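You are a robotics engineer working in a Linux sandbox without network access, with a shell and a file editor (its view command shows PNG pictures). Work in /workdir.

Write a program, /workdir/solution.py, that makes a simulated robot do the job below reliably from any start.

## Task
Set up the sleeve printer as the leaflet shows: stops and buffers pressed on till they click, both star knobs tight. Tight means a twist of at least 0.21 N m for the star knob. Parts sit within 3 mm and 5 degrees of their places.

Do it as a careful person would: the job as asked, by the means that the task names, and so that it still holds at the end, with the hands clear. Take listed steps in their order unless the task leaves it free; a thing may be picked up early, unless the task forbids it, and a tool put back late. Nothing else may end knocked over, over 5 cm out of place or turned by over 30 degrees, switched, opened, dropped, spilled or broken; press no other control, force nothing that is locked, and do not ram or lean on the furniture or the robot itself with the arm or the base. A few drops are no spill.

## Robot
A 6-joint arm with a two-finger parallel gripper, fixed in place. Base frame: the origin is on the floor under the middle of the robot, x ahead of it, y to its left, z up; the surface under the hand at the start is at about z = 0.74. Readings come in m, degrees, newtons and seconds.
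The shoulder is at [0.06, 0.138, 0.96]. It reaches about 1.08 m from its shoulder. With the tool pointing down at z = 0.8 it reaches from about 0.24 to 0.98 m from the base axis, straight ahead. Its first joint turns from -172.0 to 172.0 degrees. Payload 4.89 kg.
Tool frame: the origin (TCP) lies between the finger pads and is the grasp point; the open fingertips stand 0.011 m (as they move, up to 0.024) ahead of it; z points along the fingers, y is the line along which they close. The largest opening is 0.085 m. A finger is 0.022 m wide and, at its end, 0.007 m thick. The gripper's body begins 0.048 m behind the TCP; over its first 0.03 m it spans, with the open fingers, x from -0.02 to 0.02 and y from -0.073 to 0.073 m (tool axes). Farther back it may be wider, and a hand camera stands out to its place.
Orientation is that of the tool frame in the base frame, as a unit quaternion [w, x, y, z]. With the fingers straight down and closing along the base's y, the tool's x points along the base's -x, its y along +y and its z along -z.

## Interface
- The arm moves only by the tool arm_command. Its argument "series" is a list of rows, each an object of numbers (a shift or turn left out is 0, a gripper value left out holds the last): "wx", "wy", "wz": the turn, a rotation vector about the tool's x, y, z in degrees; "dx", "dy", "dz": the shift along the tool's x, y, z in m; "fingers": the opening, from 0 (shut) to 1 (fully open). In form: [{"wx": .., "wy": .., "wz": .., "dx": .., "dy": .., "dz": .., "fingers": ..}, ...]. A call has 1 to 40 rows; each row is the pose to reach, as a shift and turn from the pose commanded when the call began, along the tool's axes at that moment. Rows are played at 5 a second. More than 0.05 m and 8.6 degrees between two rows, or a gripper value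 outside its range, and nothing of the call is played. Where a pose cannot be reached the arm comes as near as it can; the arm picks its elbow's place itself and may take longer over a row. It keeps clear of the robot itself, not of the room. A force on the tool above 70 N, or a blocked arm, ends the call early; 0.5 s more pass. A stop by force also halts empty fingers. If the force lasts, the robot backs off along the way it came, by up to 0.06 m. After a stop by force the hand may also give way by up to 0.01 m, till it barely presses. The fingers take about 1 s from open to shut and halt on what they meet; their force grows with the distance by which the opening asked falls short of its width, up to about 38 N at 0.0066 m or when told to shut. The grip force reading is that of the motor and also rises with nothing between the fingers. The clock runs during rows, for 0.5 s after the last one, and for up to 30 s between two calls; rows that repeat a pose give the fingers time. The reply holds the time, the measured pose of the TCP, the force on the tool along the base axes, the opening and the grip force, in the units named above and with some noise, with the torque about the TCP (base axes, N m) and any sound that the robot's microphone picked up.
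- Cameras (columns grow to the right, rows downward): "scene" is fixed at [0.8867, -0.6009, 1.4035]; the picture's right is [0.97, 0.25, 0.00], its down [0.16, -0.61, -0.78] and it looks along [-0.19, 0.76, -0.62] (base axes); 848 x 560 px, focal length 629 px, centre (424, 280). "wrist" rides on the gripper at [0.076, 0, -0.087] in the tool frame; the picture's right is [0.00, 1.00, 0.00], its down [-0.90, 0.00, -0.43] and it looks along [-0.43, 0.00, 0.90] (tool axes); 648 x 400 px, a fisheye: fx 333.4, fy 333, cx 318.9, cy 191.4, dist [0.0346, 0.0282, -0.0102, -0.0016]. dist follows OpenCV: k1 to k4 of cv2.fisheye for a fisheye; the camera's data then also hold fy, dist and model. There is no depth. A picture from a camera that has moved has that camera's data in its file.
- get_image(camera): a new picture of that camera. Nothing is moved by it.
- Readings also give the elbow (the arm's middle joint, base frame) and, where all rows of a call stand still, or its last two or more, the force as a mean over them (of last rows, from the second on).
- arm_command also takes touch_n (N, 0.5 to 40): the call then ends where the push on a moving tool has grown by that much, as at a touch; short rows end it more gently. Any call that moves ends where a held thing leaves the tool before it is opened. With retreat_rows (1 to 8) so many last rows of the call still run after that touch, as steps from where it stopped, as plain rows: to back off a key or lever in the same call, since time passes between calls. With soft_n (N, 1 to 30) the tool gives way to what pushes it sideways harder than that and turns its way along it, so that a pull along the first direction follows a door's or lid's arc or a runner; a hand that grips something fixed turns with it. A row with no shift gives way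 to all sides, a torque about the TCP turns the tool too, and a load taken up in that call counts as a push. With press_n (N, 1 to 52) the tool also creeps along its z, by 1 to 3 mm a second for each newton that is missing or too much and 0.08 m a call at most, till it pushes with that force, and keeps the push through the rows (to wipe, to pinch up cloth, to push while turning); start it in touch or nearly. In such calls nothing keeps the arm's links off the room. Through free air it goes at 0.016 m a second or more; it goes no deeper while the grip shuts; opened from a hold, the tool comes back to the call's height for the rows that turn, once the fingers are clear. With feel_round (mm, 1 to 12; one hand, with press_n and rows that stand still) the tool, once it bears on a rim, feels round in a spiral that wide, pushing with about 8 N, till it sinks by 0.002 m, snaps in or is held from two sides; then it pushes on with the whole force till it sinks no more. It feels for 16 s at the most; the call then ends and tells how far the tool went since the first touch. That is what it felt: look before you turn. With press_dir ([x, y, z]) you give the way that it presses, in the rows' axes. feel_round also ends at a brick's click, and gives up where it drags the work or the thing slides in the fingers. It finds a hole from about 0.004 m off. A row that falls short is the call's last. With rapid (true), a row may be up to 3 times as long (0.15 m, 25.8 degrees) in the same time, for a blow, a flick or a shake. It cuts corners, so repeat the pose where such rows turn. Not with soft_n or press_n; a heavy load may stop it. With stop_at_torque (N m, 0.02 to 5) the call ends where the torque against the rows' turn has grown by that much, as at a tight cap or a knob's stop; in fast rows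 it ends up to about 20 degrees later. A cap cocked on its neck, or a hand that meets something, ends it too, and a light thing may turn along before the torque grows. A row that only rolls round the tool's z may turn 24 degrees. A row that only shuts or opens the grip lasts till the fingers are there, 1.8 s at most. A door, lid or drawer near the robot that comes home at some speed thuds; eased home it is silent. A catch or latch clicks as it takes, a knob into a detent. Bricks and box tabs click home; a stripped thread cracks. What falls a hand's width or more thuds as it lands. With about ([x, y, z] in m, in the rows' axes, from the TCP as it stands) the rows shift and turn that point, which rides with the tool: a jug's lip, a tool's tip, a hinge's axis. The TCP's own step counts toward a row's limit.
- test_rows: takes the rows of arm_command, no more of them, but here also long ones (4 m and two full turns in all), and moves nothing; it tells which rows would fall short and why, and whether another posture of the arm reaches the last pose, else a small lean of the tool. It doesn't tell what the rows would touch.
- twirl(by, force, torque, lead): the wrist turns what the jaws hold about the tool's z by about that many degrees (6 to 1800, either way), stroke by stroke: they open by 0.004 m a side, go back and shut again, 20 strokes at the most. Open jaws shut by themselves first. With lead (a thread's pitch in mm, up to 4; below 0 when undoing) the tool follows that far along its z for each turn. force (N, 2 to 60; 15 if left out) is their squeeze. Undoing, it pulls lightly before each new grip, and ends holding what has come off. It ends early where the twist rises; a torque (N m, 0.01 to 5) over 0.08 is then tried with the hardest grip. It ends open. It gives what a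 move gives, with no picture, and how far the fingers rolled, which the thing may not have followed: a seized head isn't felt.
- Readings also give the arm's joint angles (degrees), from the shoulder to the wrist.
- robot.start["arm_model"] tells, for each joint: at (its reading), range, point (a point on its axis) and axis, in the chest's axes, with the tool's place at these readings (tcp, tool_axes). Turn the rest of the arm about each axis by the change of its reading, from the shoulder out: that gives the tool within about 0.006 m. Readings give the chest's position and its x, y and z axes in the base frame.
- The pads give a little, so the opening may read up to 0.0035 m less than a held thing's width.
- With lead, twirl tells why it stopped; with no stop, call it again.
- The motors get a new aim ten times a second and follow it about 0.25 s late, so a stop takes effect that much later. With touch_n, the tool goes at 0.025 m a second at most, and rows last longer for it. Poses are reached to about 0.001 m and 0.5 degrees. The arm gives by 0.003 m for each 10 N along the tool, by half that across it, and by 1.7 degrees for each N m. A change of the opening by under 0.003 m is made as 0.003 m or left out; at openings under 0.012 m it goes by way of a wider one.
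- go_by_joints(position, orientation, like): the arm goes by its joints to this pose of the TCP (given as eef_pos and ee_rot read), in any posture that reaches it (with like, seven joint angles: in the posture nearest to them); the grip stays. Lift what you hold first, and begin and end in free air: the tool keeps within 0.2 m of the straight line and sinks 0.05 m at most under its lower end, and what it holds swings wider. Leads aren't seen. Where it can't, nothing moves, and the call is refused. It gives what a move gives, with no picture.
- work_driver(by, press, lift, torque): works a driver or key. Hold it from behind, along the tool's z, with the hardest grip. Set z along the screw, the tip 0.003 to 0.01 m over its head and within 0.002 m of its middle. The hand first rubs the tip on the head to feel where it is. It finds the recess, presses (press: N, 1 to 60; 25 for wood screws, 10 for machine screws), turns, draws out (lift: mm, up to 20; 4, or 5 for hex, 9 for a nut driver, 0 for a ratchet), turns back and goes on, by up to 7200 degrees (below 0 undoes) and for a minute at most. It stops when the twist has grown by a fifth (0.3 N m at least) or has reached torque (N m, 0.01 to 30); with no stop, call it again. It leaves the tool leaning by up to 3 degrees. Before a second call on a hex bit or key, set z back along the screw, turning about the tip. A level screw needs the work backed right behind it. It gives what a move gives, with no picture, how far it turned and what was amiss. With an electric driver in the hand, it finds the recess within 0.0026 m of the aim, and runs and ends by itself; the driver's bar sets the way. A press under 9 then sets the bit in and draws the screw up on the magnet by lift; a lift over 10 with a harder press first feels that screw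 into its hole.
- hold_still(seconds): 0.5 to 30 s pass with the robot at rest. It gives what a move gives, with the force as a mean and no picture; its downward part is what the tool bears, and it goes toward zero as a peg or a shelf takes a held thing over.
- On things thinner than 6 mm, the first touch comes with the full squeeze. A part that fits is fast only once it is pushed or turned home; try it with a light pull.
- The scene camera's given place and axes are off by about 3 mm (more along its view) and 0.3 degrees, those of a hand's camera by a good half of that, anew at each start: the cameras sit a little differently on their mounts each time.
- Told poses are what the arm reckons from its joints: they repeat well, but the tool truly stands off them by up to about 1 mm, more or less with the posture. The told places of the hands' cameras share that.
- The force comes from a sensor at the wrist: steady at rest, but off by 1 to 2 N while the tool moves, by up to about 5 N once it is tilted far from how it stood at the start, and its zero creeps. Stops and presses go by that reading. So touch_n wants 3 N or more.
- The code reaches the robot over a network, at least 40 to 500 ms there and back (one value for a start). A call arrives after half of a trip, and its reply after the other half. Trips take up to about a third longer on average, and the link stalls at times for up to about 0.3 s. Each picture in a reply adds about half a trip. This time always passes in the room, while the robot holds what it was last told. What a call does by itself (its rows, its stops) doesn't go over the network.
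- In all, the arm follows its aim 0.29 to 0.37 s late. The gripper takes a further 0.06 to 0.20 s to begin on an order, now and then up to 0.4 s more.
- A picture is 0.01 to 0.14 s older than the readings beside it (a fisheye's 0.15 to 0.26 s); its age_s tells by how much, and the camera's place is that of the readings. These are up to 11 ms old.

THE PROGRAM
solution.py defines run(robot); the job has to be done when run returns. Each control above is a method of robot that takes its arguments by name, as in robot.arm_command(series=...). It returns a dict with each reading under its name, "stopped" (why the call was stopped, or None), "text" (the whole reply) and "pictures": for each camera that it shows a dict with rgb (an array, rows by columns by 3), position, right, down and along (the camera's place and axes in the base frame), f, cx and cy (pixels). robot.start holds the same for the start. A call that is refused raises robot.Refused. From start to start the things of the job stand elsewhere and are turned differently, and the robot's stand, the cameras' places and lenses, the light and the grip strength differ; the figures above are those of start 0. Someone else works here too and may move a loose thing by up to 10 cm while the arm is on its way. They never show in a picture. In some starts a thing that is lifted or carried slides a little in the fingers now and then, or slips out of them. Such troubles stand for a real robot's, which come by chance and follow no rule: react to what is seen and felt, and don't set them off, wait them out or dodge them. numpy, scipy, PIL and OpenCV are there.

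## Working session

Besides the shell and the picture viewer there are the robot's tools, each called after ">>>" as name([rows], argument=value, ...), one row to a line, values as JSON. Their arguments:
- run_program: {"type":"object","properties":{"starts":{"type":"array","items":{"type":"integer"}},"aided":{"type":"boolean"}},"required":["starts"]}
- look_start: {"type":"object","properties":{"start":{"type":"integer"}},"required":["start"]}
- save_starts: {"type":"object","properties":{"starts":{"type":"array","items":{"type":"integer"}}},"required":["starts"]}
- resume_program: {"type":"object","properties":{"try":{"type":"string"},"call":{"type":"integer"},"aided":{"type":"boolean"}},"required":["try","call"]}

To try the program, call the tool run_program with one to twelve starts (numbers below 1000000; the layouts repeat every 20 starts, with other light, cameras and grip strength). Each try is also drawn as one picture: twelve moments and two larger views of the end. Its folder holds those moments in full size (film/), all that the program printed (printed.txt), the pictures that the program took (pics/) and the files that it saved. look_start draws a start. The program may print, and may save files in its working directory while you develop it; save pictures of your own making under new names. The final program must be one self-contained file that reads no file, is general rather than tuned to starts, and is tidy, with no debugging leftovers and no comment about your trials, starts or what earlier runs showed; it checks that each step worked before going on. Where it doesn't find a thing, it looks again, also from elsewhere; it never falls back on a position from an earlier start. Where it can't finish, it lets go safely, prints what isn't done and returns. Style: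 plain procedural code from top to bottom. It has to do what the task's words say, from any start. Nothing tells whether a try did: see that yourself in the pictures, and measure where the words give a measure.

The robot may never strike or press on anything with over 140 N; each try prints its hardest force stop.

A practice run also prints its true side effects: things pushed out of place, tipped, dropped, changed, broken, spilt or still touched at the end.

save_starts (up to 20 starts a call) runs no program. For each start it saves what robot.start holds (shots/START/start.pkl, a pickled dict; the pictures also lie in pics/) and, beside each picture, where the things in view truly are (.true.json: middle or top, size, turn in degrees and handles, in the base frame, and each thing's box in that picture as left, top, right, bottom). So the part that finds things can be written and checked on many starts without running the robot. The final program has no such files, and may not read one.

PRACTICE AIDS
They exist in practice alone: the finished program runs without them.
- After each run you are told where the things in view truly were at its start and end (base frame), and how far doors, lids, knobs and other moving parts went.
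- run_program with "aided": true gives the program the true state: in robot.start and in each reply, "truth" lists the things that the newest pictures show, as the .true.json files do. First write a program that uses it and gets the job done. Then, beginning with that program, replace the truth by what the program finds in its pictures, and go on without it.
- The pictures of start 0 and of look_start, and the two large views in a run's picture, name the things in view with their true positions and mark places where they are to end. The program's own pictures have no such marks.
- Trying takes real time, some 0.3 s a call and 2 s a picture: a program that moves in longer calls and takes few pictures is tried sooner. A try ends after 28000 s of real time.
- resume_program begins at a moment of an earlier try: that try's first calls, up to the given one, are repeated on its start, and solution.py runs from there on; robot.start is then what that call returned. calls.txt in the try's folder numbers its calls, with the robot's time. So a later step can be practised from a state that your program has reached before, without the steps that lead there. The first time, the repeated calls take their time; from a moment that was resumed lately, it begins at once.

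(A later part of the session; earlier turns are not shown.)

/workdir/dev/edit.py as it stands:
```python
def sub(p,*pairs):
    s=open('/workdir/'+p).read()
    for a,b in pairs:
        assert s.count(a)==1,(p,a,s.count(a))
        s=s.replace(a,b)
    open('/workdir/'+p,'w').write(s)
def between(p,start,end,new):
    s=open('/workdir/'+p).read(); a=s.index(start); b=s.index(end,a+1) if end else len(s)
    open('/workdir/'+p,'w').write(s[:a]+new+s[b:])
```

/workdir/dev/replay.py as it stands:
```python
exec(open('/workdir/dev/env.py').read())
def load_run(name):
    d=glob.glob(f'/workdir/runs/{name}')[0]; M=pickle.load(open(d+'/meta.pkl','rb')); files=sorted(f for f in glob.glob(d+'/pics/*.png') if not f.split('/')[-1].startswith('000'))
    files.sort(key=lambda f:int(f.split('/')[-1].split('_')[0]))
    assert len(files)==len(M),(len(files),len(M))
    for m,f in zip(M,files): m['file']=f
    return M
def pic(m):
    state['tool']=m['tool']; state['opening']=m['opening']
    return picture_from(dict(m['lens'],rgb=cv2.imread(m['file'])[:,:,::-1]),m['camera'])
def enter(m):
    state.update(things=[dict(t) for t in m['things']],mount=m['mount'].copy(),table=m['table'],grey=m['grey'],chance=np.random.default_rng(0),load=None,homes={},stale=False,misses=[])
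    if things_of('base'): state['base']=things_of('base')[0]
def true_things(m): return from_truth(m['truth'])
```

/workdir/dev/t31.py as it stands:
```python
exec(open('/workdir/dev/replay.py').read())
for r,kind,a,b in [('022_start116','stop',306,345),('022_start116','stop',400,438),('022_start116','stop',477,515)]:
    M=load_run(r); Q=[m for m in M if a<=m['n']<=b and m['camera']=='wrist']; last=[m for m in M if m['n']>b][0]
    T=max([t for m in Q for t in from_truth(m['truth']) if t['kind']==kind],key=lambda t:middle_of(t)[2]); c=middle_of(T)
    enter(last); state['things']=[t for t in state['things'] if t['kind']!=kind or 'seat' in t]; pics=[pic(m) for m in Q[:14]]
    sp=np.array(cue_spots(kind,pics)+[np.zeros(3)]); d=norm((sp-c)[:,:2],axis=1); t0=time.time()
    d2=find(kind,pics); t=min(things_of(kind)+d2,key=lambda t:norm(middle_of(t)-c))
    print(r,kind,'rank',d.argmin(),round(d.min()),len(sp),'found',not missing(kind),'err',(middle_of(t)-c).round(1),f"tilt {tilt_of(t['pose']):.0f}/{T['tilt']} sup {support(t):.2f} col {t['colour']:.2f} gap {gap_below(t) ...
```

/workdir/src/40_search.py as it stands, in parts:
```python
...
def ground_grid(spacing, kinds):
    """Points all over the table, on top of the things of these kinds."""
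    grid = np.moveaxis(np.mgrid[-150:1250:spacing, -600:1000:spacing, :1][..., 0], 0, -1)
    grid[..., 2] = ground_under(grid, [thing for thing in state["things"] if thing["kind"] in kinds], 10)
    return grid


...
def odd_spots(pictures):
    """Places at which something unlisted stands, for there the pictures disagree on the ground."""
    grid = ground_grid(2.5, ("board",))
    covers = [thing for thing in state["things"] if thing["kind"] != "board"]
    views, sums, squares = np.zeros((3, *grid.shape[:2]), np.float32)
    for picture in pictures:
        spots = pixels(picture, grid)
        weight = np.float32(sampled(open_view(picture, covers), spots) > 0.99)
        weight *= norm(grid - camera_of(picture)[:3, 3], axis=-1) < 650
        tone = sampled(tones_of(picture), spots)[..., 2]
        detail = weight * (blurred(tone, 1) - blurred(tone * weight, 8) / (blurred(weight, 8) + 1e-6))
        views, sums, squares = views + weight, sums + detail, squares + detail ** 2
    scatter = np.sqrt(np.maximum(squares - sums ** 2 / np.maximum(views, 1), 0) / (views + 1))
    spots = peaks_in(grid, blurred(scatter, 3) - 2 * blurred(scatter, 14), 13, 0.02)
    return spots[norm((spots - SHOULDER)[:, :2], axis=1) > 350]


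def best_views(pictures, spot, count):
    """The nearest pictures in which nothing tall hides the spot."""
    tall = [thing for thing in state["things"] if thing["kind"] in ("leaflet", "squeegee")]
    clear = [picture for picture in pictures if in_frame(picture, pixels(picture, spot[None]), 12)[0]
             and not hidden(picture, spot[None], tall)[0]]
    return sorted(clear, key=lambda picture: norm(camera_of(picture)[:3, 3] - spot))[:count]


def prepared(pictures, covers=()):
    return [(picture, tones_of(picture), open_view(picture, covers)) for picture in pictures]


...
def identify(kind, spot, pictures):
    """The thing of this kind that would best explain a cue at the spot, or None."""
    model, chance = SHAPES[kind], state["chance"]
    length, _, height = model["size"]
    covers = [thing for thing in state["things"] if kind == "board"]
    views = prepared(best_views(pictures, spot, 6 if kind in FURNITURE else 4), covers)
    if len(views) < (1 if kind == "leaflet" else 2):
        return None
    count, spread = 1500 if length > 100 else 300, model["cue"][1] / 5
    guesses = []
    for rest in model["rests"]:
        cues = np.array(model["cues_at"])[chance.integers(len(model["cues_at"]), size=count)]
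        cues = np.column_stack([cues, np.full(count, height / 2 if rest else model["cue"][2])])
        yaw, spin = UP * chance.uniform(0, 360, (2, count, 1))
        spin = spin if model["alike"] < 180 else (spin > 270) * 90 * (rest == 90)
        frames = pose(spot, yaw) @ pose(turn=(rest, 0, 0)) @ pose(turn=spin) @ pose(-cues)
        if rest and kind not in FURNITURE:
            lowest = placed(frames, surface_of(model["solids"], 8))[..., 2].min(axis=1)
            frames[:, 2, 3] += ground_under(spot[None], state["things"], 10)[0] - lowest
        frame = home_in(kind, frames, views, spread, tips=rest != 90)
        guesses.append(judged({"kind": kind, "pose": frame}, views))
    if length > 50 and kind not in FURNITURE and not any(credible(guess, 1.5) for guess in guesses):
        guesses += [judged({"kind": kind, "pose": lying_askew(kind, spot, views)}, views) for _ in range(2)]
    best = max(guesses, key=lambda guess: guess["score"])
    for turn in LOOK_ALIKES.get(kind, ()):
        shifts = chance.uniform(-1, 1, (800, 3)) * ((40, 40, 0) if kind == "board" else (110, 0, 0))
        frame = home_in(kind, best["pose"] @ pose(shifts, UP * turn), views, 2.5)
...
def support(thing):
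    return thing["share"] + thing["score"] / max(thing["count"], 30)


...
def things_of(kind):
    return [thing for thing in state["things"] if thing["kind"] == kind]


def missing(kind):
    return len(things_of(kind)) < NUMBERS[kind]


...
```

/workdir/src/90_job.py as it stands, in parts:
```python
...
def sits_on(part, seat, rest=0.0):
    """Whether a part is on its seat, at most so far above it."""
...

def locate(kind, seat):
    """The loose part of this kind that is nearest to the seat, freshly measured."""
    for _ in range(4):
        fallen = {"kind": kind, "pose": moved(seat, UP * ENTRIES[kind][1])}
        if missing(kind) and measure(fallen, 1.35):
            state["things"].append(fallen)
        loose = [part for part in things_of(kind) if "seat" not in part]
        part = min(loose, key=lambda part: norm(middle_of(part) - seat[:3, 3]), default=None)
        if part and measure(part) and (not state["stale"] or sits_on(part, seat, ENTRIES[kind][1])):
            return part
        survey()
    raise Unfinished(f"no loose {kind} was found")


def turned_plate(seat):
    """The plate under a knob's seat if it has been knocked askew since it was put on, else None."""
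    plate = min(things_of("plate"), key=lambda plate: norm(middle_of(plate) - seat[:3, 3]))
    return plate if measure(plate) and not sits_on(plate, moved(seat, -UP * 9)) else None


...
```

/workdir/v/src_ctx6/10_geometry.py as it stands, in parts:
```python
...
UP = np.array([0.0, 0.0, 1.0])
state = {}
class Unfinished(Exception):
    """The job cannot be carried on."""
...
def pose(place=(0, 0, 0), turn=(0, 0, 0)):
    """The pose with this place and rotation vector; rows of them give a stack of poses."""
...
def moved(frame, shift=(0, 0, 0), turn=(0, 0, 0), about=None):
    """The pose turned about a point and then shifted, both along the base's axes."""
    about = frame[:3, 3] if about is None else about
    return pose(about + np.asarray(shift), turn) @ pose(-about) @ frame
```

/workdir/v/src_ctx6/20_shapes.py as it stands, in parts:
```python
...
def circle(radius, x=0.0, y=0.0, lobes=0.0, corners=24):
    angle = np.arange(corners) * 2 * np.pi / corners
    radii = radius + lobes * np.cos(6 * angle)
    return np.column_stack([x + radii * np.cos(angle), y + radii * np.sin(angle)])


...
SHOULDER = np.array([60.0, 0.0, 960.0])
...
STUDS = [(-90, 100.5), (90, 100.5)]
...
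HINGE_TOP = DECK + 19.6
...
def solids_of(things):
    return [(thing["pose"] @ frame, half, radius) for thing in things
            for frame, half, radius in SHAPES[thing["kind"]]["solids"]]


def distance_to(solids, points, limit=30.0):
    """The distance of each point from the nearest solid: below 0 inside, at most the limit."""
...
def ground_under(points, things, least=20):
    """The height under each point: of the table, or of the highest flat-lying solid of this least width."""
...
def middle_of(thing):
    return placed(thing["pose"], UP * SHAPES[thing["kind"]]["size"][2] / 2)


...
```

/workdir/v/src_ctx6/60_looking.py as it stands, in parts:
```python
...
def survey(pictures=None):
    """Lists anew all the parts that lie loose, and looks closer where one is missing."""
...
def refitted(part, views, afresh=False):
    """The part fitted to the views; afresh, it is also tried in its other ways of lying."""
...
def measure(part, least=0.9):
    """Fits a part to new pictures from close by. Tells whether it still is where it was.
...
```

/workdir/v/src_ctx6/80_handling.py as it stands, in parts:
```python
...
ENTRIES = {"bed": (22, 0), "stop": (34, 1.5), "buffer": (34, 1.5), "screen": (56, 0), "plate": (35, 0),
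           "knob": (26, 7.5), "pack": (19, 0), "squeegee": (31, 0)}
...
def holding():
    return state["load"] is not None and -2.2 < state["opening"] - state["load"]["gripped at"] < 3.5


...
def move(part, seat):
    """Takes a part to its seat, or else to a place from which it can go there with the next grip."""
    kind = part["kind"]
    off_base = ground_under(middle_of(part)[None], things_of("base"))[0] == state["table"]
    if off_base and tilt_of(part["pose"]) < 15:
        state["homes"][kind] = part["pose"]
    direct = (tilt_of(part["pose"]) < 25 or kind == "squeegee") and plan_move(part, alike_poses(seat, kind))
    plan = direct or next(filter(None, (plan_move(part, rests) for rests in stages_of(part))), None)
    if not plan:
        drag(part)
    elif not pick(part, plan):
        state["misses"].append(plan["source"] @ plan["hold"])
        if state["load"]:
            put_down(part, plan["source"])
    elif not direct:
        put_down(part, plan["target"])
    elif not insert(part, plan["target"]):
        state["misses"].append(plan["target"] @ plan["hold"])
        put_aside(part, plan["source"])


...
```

```bash
cd /workdir && python3 - <<'EOF'
exec(open('dev/edit.py').read())
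sub('src/40_search.py',
 ('''    """Points all over the table, on top of the things of these kinds."""''','''    """Points all over the table, on top of the things of these kinds and across their slots."""'''),
 ('''    grid[..., 2] = ground_under(grid, [thing for thing in state["things"] if thing["kind"] in kinds], 10)
''','''    heights = ground_under(grid, [thing for thing in state["things"] if thing["kind"] in kinds], 10)
    grid[..., 2] = cv2.morphologyEx(heights, cv2.MORPH_CLOSE, np.ones((5, 5)))
'''),
 ('''ground_under(spot[None], state["things"], 10)[0] - lowest''','''ground_under(around, state["things"], 10).max() - lowest'''),
 ('''    guesses = []
    for rest in model["rests"]:''','''    guesses, around = [], spot + np.c_[circle(5), np.zeros(24)]
    for rest in model["rests"]:'''))
sub('src/80_handling.py',
 ('''        state["misses"].append(plan["target"] @ plan["hold"])
''','''        state["misses"].append(plan["target"] @ plan["hold"])
        state["stale"] |= not holding()
'''))
between('src/90_job.py','def locate','def turned_plate','''def locate(kind, seat):
    """The loose part of this kind that is nearest to the seat, freshly measured.
    A part that has got away may have fallen right onto the seat, so that is looked at first."""
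    for _ in range(4):
        fallen = {"kind": kind, "pose": moved(seat, UP * ENTRIES[kind][1])}
        listed = any(norm(middle_of(part) - middle_of(fallen)) < 12 for part in things_of(kind))
        if (missing(kind) or state["misses"]) and not listed and measure(fallen, 1.35):
            state["things"].append(fallen)
            state["stale"] = True
        loose = [part for part in things_of(kind) if "seat" not in part]
        part = min(loose, key=lambda part: norm(middle_of(part) - seat[:3, 3]), default=None)
        if part and measure(part) and (not state["stale"] or sits_on(part, seat, ENTRIES[kind][1])):
            return part
        survey()
    raise Unfinished(f"no loose {kind} was found")


''')
EOF
python3 dev/t31.py; cat src/90_job.py | sed -n 10,75p
```

```text
022_start116 stop rank 0 2 5 found True err [-0.5 -0.6  0.3] tilt 2/0 sup 1.86 col 0.92 gap -0.1 1s
022_start116 stop rank 0 2 5 found True err [-0.1 -0.5  0.6] tilt 0/0 sup 1.90 col 0.92 gap 0.2 1s
022_start116 stop rank 0 2 6 found True err [-0.3 -0.6  0.1] tilt 1/0 sup 1.92 col 0.92 gap -0.3 1s

def sits_on(part, seat, rest=0.0):
    """Whether a part is on its seat, at most so far above it."""
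    model = SHAPES[part["kind"]]
    x, y, z = placed(inv(seat), middle_of(part)) - UP * model["size"][2] / 2
    turn = min(angle_between(frame[:3, 0], part["pose"][:3, 0]) for frame in alike_poses(seat, part["kind"]))
    tilt = tilt_of(part["pose"])
    square = turn < 2.5 and tilt < 3.5 if model["alike"] >= 180 else tilt < 8
    return square and np.hypot(x, y) < 2.4 and -2.5 < z < rest + 2


def locate(kind, seat):
    """The loose part of this kind that is nearest to the seat, freshly measured.
    A part that has got away may have fallen right onto the seat, so that is looked at first."""
    for _ in range(4):
        fallen = {"kind": kind, "pose": moved(seat, UP * ENTRIES[kind][1])}
        listed = any(norm(middle_of(part) - middle_of(fallen)) < 12 for part in things_of(kind))
        if (missing(kind) or state["misses"]) and not listed and measure(fallen, 1.35):
            state["things"].append(fallen)
            state["stale"] = True
        loose = [part for part in things_of(kind) if "seat" not in part]
        part = min(loose, key=lambda part: norm(middle_of(part) - seat[:3, 3]), default=None)
        if part and measure(part) and (not state["stale"] or sits_on(part, seat, ENTRIES[kind][1])):
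            return part
        survey()
    raise Unfinished(f"no loose {kind} was found")


def turned_plate(seat):
    """The plate under a knob's seat if it has been knocked askew since it was put on, else None."""
    plate = min(things_of("plate"), key=lambda plate: norm(middle_of(plate) - seat[:3, 3]))
    return plate if measure(plate) and not sits_on(plate, moved(seat, -UP * 9)) else None


def install(kind, place):
    """Carries out one step and checks it."""
    state["clicks"], state["misses"], tight = 0, [], False
    for _ in range(12):
        seat = state["base"]["pose"] @ pose(place)
        part = locate(kind, seat)
        if not sits_on(part, seat, ENTRIES[kind][1]):
            state["clicks"], tight = 0, False
            plate = kind == "knob" and turned_plate(seat)
            if plate:
                install("plate", plate.pop("seat"))
            else:
                move(part, seat)
        elif kind == "knob" and not (tight and sits_on(part, seat)):
            tight = tighten(part, seat)
        elif kind not in PLUGS or state["clicks"] or press_home(part, seat):
            part["seat"] = place
            return
    raise Unfinished(f"the {kind} would not go on")


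def begin(robot):
    state.clear()
    state.update(robot=robot, things=[], load=None, homes={}, clicks=0, surveys=-1, stale=False, table=TABLE,
                 chance=np.random.default_rng(0))
    note(robot.start)
    state["mount"] = inv(state["tool"]) @ told_camera(robot.start["pictures"]["wrist"])
    state["grey"] = None


def run(robot):
    begin(robot)
```

```bash
cd /workdir && python3 - <<'EOF'
exec(open('dev/edit.py').read())
sub('src/90_job.py',('''            state["things"].append(fallen)
            state["stale"] = True
''','''            state["things"].append(fallen)
'''))
EOF
sed -E 's/ +/ /g' runs/022_start113/log.txt | awk '$1+0>=1330 && $1+0<=1597' | grep -v "refitted other" | cut -c1-150; echo; echo "seat checks:"; grep -h -B1 -E "measure (plate|buffer|stop|knob|pack|bed|screen|squeegee) False" runs/02[02]_*/log.txt | grep -E "refitted [a-z]+ views" | awk '{print $4, $10}' | sort | awk '{a[$1]=a[$1]" "$2} END{for(k in a) print k, a[k]}'
```

```text
1330 3183 > arm_command {'touch_n': 5} z 0.849 F [-1.3, 0.4, -0.3] T [0.0, -0.17, 0.05] w 0.0074 stopped in row 14: the force on the tool changed by a
1330 3183 insert False [-0. -0. 13.][0.2 0.1 0.2] 
1330 3183 let_go at [-19.4 218.2 75.9][ 0.2 0. -44.8] F [-1.3, 0.4, -0.3]
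1332 3187 put_down done 
1346 3214 refitted plate views 3 ok False sup -0.03 share 0.28 n 206 col 0.00 moved 8.7 
1346 3214 measure plate False [758.9 5.1 750.6] tilt 0.0 err [ 19.9 -217.9 -63.4] yaw 42.0 tilt 0.0/0 
1419 3400 survey missing ['buffer', 'plate'] (38s)
1429 3422 refitted plate views 3 ok True sup 1.33 share 0.81 n 215 col 0.40 moved 0.7 
1429 3422 measure plate False [739.5 223.3 813.6] tilt 0.1 err [ 0.5 0.3 -0.4] yaw -3.0 tilt 0.1/0 
1492 3582 survey missing ['buffer', 'plate'] (26s)
1501 3605 refitted plate views 3 ok True sup 1.34 share 0.82 n 214 col 0.39 moved 1.0 
1501 3605 measure plate False [739.5 223.3 813.6] tilt 0.1 err [ 0.5 0.3 -0.4] yaw -3.0 tilt 0.1/0 
1566 3768 travel FAILED goal [117.8 82.2 883.7][-56.7 155.7 7.5] at [148. 212.4 885. ][ 77.8 140.7 -26.2] 
1567 3770 travel FAILED goal [ 935.9 -478.6 892.4][171.7 0. 54.1] at [148.1 212.4 884.9][ 77.8 140.7 -26.2] 
1568 3772 travel FAILED goal [ 909.3 -414.1 860.4][ 51.7 142.1 -13.9] at [148.1 212.4 884.9][ 77.8 140.7 -26.2] 
1569 3773 travel FAILED goal [ 892.6 -517. 860.4][-26.1 148. 7. ] at [148.1 212.4 884.9][ 77.8 140.7 -26.2] 
1579 3798 survey missing ['buffer', 'plate'] (23s)
1589 3820 refitted plate views 3 ok True sup 1.37 share 0.85 n 213 col 0.40 moved 0.8 
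1589 3820 measure plate True [738.9 223. 814. ] tilt 0.0 err [-0.1 0. 0. ] yaw 0.0 tilt 0.0/0 
1597 3836 refitted plate views 3 ok True sup 1.39 share 0.85 n 213 col 0.39 moved 0.4 
1597 3836 measure plate True [739. 223.2 814.4] tilt 0.0 err [0. 0.2 0.4] yaw 0.2 tilt 0.0/0 
1597 3836 sits_on True [-0.3 -0.4 0.8][ 0.1 -0. 3.1] 
1597 3836 install ======== plate done (90s)

seat checks:
squeegee  -0.06 -0.13 -0.22 -0.28 0.25 0.37 0.38 0.40 0.40 0.43 0.44 0.45 0.47 0.49 0.49 0.50 0.52 0.54 0.54 0.54 0.55 0.57 0.60 0.65
screen  -0.02 -0.08 -0.08 -0.09 -0.12 -0.22 0.21 0.33 0.40 0.41 0.49 0.61 0.70
bed  -0.18 0.00 0.04 0.09 0.10 0.12 0.13 0.18 0.19 0.23 0.29 0.48 0.78 0.88
buffer  -0.03 -0.03 -0.06 -0.07 -0.10 -0.13 -0.15 -0.25 0.04 0.10 0.21 0.23 0.81 0.82
plate  -0.00 -0.03 -0.05 -0.19 -0.20 -0.29 0.01 0.02 0.43 1.33 1.34
pack  -0.01 -0.03 -0.03 -0.05 -0.11 -0.18 -0.28 0.16 0.17 0.19 0.33 0.73 1.00 1.01 1.01 1.05 1.06
knob  -0.08 -0.11 -0.19 -0.24 0.00 0.00 0.05 0.14 0.17 0.22 0.31 0.66 0.69 1.37
stop  -0.02 -0.03 -0.06 -0.07 -0.13 -0.15 -0.16 -0.23 0.03 0.04 0.07 0.08 0.13 0.17 0.35 0.44 0.54 0.63 0.75 0.85 1.10
```

```bash
cd /workdir && grep -B1 -A3 -E "refitted knob views . ok False sup 1.37" runs/02[02]_*/log.txt | sed -E 's/ +/ /g' | cut -c1-190; grep -A8 "knob views 3 ok True sup 1.37" runs/02[02]_*/log.txt | grep "measure knob False" | cut -c1-200; cat > dev/t32.py <<'EOF'
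exec(open('/workdir/dev/replay.py').read())
# support of a phantom plate on a bare stud, in close views of it
for r in ['021_start100','021_start103','021_start106','021_start109','022_start114','022_start117','022_start119']:
    M=load_run(r); out=[]
    for stud in STUDS:
        Q=[]
        for m in M:
            if m['camera']!='wrist' or m['load'] or not any(t['kind']=='screen' and ('seat' in t or t['pose'][2,3]>780) for t in m['things']): continue
            enter(m); seat=state['base']['pose']@pose((*stud,HINGE_TOP+22))
            if any(t['kind']=='plate' and norm(t['pose'][:3,3]-seat[:3,3])<15 for t in m['things']): continue
            if m['label'].startswith('measure') and norm((m['tool']@m['mount'])[:3,3]-seat[:3,3])<400: Q.append(m)
        if len(Q)<2: continue
        enter(Q[-1]); P=best_views([pic(m) for m in Q],seat[:3,3],3)
        if len(P)<2: continue
        ph={'kind':'plate','pose':seat}; s=refitted(ph,prepared(P),afresh=True); out.append((round(support(s),2),round(s['colour'],2),bool(s['credible'])))
    print(r,out,flush=True)
EOF
python3 dev/t32.py
```

```text
runs/022_start120/log.txt-1205 3163 put_down done 
runs/022_start120/log.txt:1219 3190 refitted knob views 3 ok False sup 1.37 share 0.79 n 310 col 0.67 moved 32.2 
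runs/022_start120/log.txt-1219 3190 measure knob False [808.5 40.1 757.7] tilt 0.0 err [ 4.5 31.1 -0.3] yaw 23.0 tilt 0.0/180 
runs/022_start120/log.txt-1255 3266 survey missing [] (6s)
runs/022_start120/log.txt-1268 3292 refitted knob views 3 ok True sup 1.35 share 0.81 n 318 col 0.65 moved 0.2 
021_start100 [(np.float64(0.87), np.float64(0.07), False), (np.float64(1.05), np.float64(0.21), False)]
021_start103 [(np.float64(0.92), np.float64(0.08), False), (np.float64(0.76), np.float64(0.11), False)]
021_start106 [(np.float64(0.92), np.float64(0.09), False), (np.float64(0.89), np.float64(0.07), False)]
021_start109 [(np.float64(0.9), np.float64(0.09), False), (np.float64(0.84), np.float64(0.51), False)]
022_start114 [(np.float64(0.86), np.float64(0.02), False), (np.float64(0.85), np.float64(0.25), False)]
022_start117 [(np.float64(0.91), np.float64(0.08), False), (np.float64(1.11), np.float64(0.22), False)]
022_start119 [(np.float64(0.86), np.float64(0.15), False), (np.float64(0.82), np.float64(0.08), False)]
```

```bash
cd /workdir && python3 - <<'EOF'
exec(open('dev/edit.py').read())
sub('src/90_job.py',('''        if (missing(kind) or state["misses"]) and not listed and measure(fallen, 1.35):
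''','''        astray = (missing(kind) or state["misses"]) and not listed
        if astray and measure(fallen, 1.2 if kind == "plate" else 1.35):
'''))
sub('src/40_search.py',
('''    """Places at which something unlisted stands, for there the pictures disagree on the ground."""''',
 '''    """Places round the work at which something unlisted stands: there the pictures disagree on the ground."""'''),
('''    return spots[norm((spots - SHOULDER)[:, :2], axis=1) > 350]
''','''    work = solids_of(things_of("base") + things_of("board"))
    return [spot for spot in spots
            if norm((spot - SHOULDER)[:2]) > 350 and distance_to(work, spot[None], 250)[0] < 250]
'''))
EOF
awk 'length>110{print FILENAME": "FNR": "length}' src/*.py
./build.sh dev/trace.py dev/drop.py; python3 dev/t18.py 2>&1 | tail -22 | cut -c1-200
```

```text
1712 solution.py
```

```bash
cd /workdir && cat dev/t18.py; wc -l solution.py; cat src/10_geometry.py src/30_vision.py
```

```text
exec(open('/workdir/dev/att.py').read())
L=pickle.load(open('/workdir/dev/layouts.pkl','rb'))
for s in map(int,sys.argv[1:]):
    enter(L[s])
    for t in state['things']:
        if t['kind'] not in FURNITURE: t['pose']=levelled(t)
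    for kind,place in STEPS:
        seat=state['base']['pose']@pose(place)
        part=min((t for t in things_of(kind) if 'seat' not in t),key=lambda p:norm(middle_of(p)-seat[:3,3]))
        attempt(part,seat,f"{s} {kind} t{tilt_of(part['pose']):.0f}"); part.update(pose=seat,seat=1)
1712 solution.py
"""Sets up the sleeve printer in the order of its leaflet.

Lengths are in mm and angles in degrees. A pose is a 4 x 4 matrix. A thing is a dict with
its kind and its pose; its own frame has the origin in the middle of its underside.
"""
import functools
import itertools

import cv2
import numpy as np
from numpy.linalg import inv, norm
from scipy.ndimage import maximum_filter1d
from scipy.optimize import least_squares
from scipy.spatial.transform import Rotation

UP = np.array([0.0, 0.0, 1.0])

state = {}


class Unfinished(Exception):
    """The job cannot be carried on."""


# ---------------------------------------------------------------- geometry

def unit(vectors):
    return vectors / (np.sqrt(np.einsum("...i,...i", vectors, vectors))[..., None] + 1e-12)


def pose(place=(0, 0, 0), turn=(0, 0, 0)):
    """The pose with this place and rotation vector; rows of them give a stack of poses."""
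    place, turn = np.broadcast_arrays(np.asarray(place, float), np.asarray(turn, float))
    frame = np.zeros(place.shape[:-1] + (4, 4))
    frame[..., :3, :3] = Rotation.from_rotvec(np.array(turn), degrees=True).as_matrix()
    frame[..., :3, 3] = place
    frame[..., 3, 3] = 1
    return frame


def frame_of(place, x_axis, z_axis):
    frame = pose(place)
    z_axis = unit(np.asarray(z_axis, float))
    y_axis = unit(np.cross(z_axis, x_axis))
    frame[:3, :3] = np.column_stack([np.cross(y_axis, z_axis), y_axis, z_axis])
    return frame


def turn_of(frame):
    return Rotation.from_matrix(frame[:3, :3]).as_rotvec(degrees=True)


def heading(angle):
    return np.array([np.cos(np.radians(angle)), np.sin(np.radians(angle)), 0.0])


def angle_between(a, b):
    return np.degrees(np.arctan2(norm(np.cross(a, b)), np.dot(a, b)))


def tilt_of(frame):
    return angle_between(frame[:3, 2], UP)


def turned(frame, vectors):
    return np.asarray(vectors) @ np.swapaxes(frame[..., :3, :3], -1, -2)


def placed(frame, points):
    shift = frame[:3, 3] if frame.ndim == 2 else frame[:, None, :3, 3]
    return turned(frame, points) + shift


def moved(frame, shift=(0, 0, 0), turn=(0, 0, 0), about=None):
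    """The pose turned about a point and then shifted, both along the base's axes."""
    about = frame[:3, 3] if about is None else about
    return pose(about + np.asarray(shift), turn) @ pose(-about) @ frame


# ---------------------------------------------------------------- pictures

PINHOLE = (1 / 3, 2 / 15, 17 / 315, 62 / 2835)  # a plain lens, written as a fisheye's series


def camera_of(picture):
    """The pose of the camera that took the picture: right, down and along."""
    return picture["fixed at"] if "fixed at" in picture else picture["tool"] @ state["mount"]


def pixels(picture, points):
    lens = picture["lens"]
    x, y, z = np.moveaxis(placed(inv(camera_of(picture)), points).astype(np.float32), -1, 0)
    radius = np.sqrt(x * x + y * y) + 1e-6
    angle = np.minimum(np.arctan2(radius, z), 1.4)
    bend = np.zeros_like(angle)
    for k in lens.get("dist", PINHOLE)[::-1]:
        bend = (bend + float(k)) * angle * angle
    scale = angle * (1 + bend) / radius
    column, row = x * scale * lens["f"], y * scale * lens.get("fy", lens["f"])
    return np.stack([column + lens["cx"], row + lens["cy"]], -1)


def in_frame(picture, spots, margin=4):
    height, width = picture["smooth"].shape[:2]
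    column, row = spots[..., 0], spots[..., 1]
    return (column > margin) & (column < width - margin) & (row > margin) & (row < height - margin)


def sampled(image, spots):
    return cv2.remap(image, spots.astype(np.float32), None, cv2.INTER_LINEAR, borderMode=cv2.BORDER_REPLICATE)


def tones_of(picture):
    grey = picture.get("grey", state["grey"])
    red, green, blue = np.moveaxis(np.log(picture["smooth"] / grey + 0.04), -1, 0)
    return np.dstack([red - green, blue - green, green]).astype(np.float32)


def grey_in(pictures):
    """The colour of the table, which most of the pictures show."""
    colours = np.concatenate([picture["smooth"][::4, ::4].reshape(-1, 3) for picture in pictures])
    least, most = colours.min(axis=1), colours.max(axis=1)
    return np.median(colours[(least > 0.7 * most) & (most > 80) & (most < 190)], axis=0)


def likeness(tones, limits):
    """From 0 to 1: how well the tones lie within the limits of a colour."""
    inside = np.minimum(tones - limits[..., 0, :], limits[..., 1, :] - tones) / np.float32([0.04, 0.06, 0.2])
    return np.clip(1 + np.minimum(np.minimum(inside[..., 0], inside[..., 1]), inside[..., 2]), 0, 1)


def open_view(picture, things=()):
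    """A mask of the pixels in which neither the fingers nor these things are seen."""
    mask = np.ones(picture["smooth"].shape[:2], np.float32)
    fingers = [(picture["tool"] @ frame, *rest) for frame, *rest in hand_solids(picture["opening"])[3:]]
    for solid in fingers + solids_of(things):
        corners = pixels(picture, surface_of([solid], 100))
        cv2.fillConvexPoly(mask, cv2.convexHull(corners.round().astype(np.int32)), 0)
    return cv2.erode(mask, np.ones((7, 7)), borderValue=0)


def hidden(picture, points, things):
    """Which points the hand or one of the things hides in the picture."""
    solids = solids_of(things) + [(picture["tool"] @ frame, half + 0.8, radius)
                                  for frame, half, radius in hand_solids(picture["opening"])[3:]]
    toward = camera_of(picture)[:3, 3] - points
    length = norm(toward, axis=-1, keepdims=True)
    steps = np.concatenate([np.minimum(np.geomspace(3, 200, 45), length - 30),
                            np.maximum(length - np.arange(40, 130, 3.0), 3)], axis=-1)
    rays = points[:, None] + unit(toward)[:, None] * steps[..., None]
    return (distance_to(solids, rays, limit=0.0) < -0.4).any(axis=1)


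def outline_in(picture, edges, frames):
    """For edges at these poses: the points, a step of one pixel outward, which of them show
    in the picture, and which belong to an outline, with the colour on the inner side only."""
    points = placed(frames, edges[:, :3])
    sight = points - camera_of(picture)[:3, 3]
    length = np.sqrt(np.einsum("...i,...i", sight, sight))
    left, right = (np.einsum("...i,...i", turned(frames, edges[:, i:i + 3]), sight) < -0.02 * length
                   for i in (6, 9))
    step = unit(np.cross(sight, turned(frames, edges[:, 3:6])))
    step *= (np.where(left, length, -length) / picture["lens"]["f"])[..., None]
    shown = (left ^ right) | (left & right & (edges[:, 12] > 0))
    return points, step, shown & in_frame(picture, pixels(picture, points)), left ^ right


def find_edges(picture, edges, frame, things, reach):
    """Looks for each edge point within so many pixels. Gives the points found, the normals of
    the planes through the camera that they lie in, and how many points were in sight."""
    points, step, shown, _ = outline_in(picture, edges, frame)
    if shown.any():
        shown[shown] = ~hidden(picture, points[shown], things)
    if not shown.any():
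        return np.zeros((0, 3)), np.zeros((0, 3)), 0
    edges, points, step = edges[shown], points[shown], step[shown]
    offsets = np.arange(-reach - 0.75, reach + 0.76, 0.25)
    profile = sampled(picture["smooth"], pixels(picture, points[:, None] + step[:, None] * offsets[:, None]))
    slope = norm(profile[:, 4:] - profile[:, :-4], axis=-1)
    offsets = offsets[2:-2]
    peaks = (slope[:, 1:-1] >= slope[:, :-2]) & (slope[:, 1:-1] > slope[:, 2:])
    best = (peaks * slope[:, 1:-1] * (1 - 0.5 * (offsets[1:-1] / reach) ** 2)).argmax(axis=1) + 1
    rows = np.arange(len(best))
    before, peak, after = (slope[rows, best + i] for i in (-1, 0, 1))
    found = peaks[rows, best - 1] & (peak > 3.5)
    shift = offsets[best] + 0.125 * (before - after) / np.minimum(before - 2 * peak + after, -1e-6)
    camera = camera_of(picture)
    sight = points + step * shift[:, None] - camera[:3, 3]
    normals = unit(np.cross(sight, turned(frame, edges[:, 3:6]))) @ camera[:3, :3]
    return edges[found, :3], normals[found], len(edges)


def misfit(picture, points, normals, frame):
    """How many pixels the thing's points at this pose lie off the edges that were found."""
    seen = placed(inv(camera_of(picture)) @ frame, points)
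    return (unit(seen) * normals).sum(-1) * picture["lens"]["f"]


def fit(thing, pictures, freedom, reaches=(3, 2, 1.5), edges=None, axes=np.eye(3), others=None):
    """Fits a thing to the edges in the pictures. Freedom tells how far it may well be off: three
    shifts and three turns along the axes. Gives it with the share of its edges that fit."""
    edges = SHAPES[thing["kind"]]["edges"] if edges is None else edges
    others = others_than(thing) if others is None else others
    middle = middle_of(thing)

    def varied(change):
        return moved(thing["pose"], *((change * freedom).reshape(2, 3) @ axes.T), middle)

    def errors(change):
        frame = varied(change)
        return np.concatenate([misfit(picture, points, normals, frame)
                               for picture, (points, normals, _) in zip(pictures, found)] + [change * 0.3])

    change = np.zeros(6)
    for reach in reaches:
        now = {**thing, "pose": varied(change)}
        found = [find_edges(picture, edges, now["pose"], others + [now], reach) for picture in pictures]
        change = least_squares(errors, change, loss="cauchy", f_scale=reach / 3, xtol=1e-3, ftol=1e-3).x
    count = sum(count for _, _, count in found)
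    share = (np.abs(errors(change)[:-6]) < 0.8).sum() / max(count, 12)
    return {**thing, "pose": varied(change), "share": share, "count": count}
```

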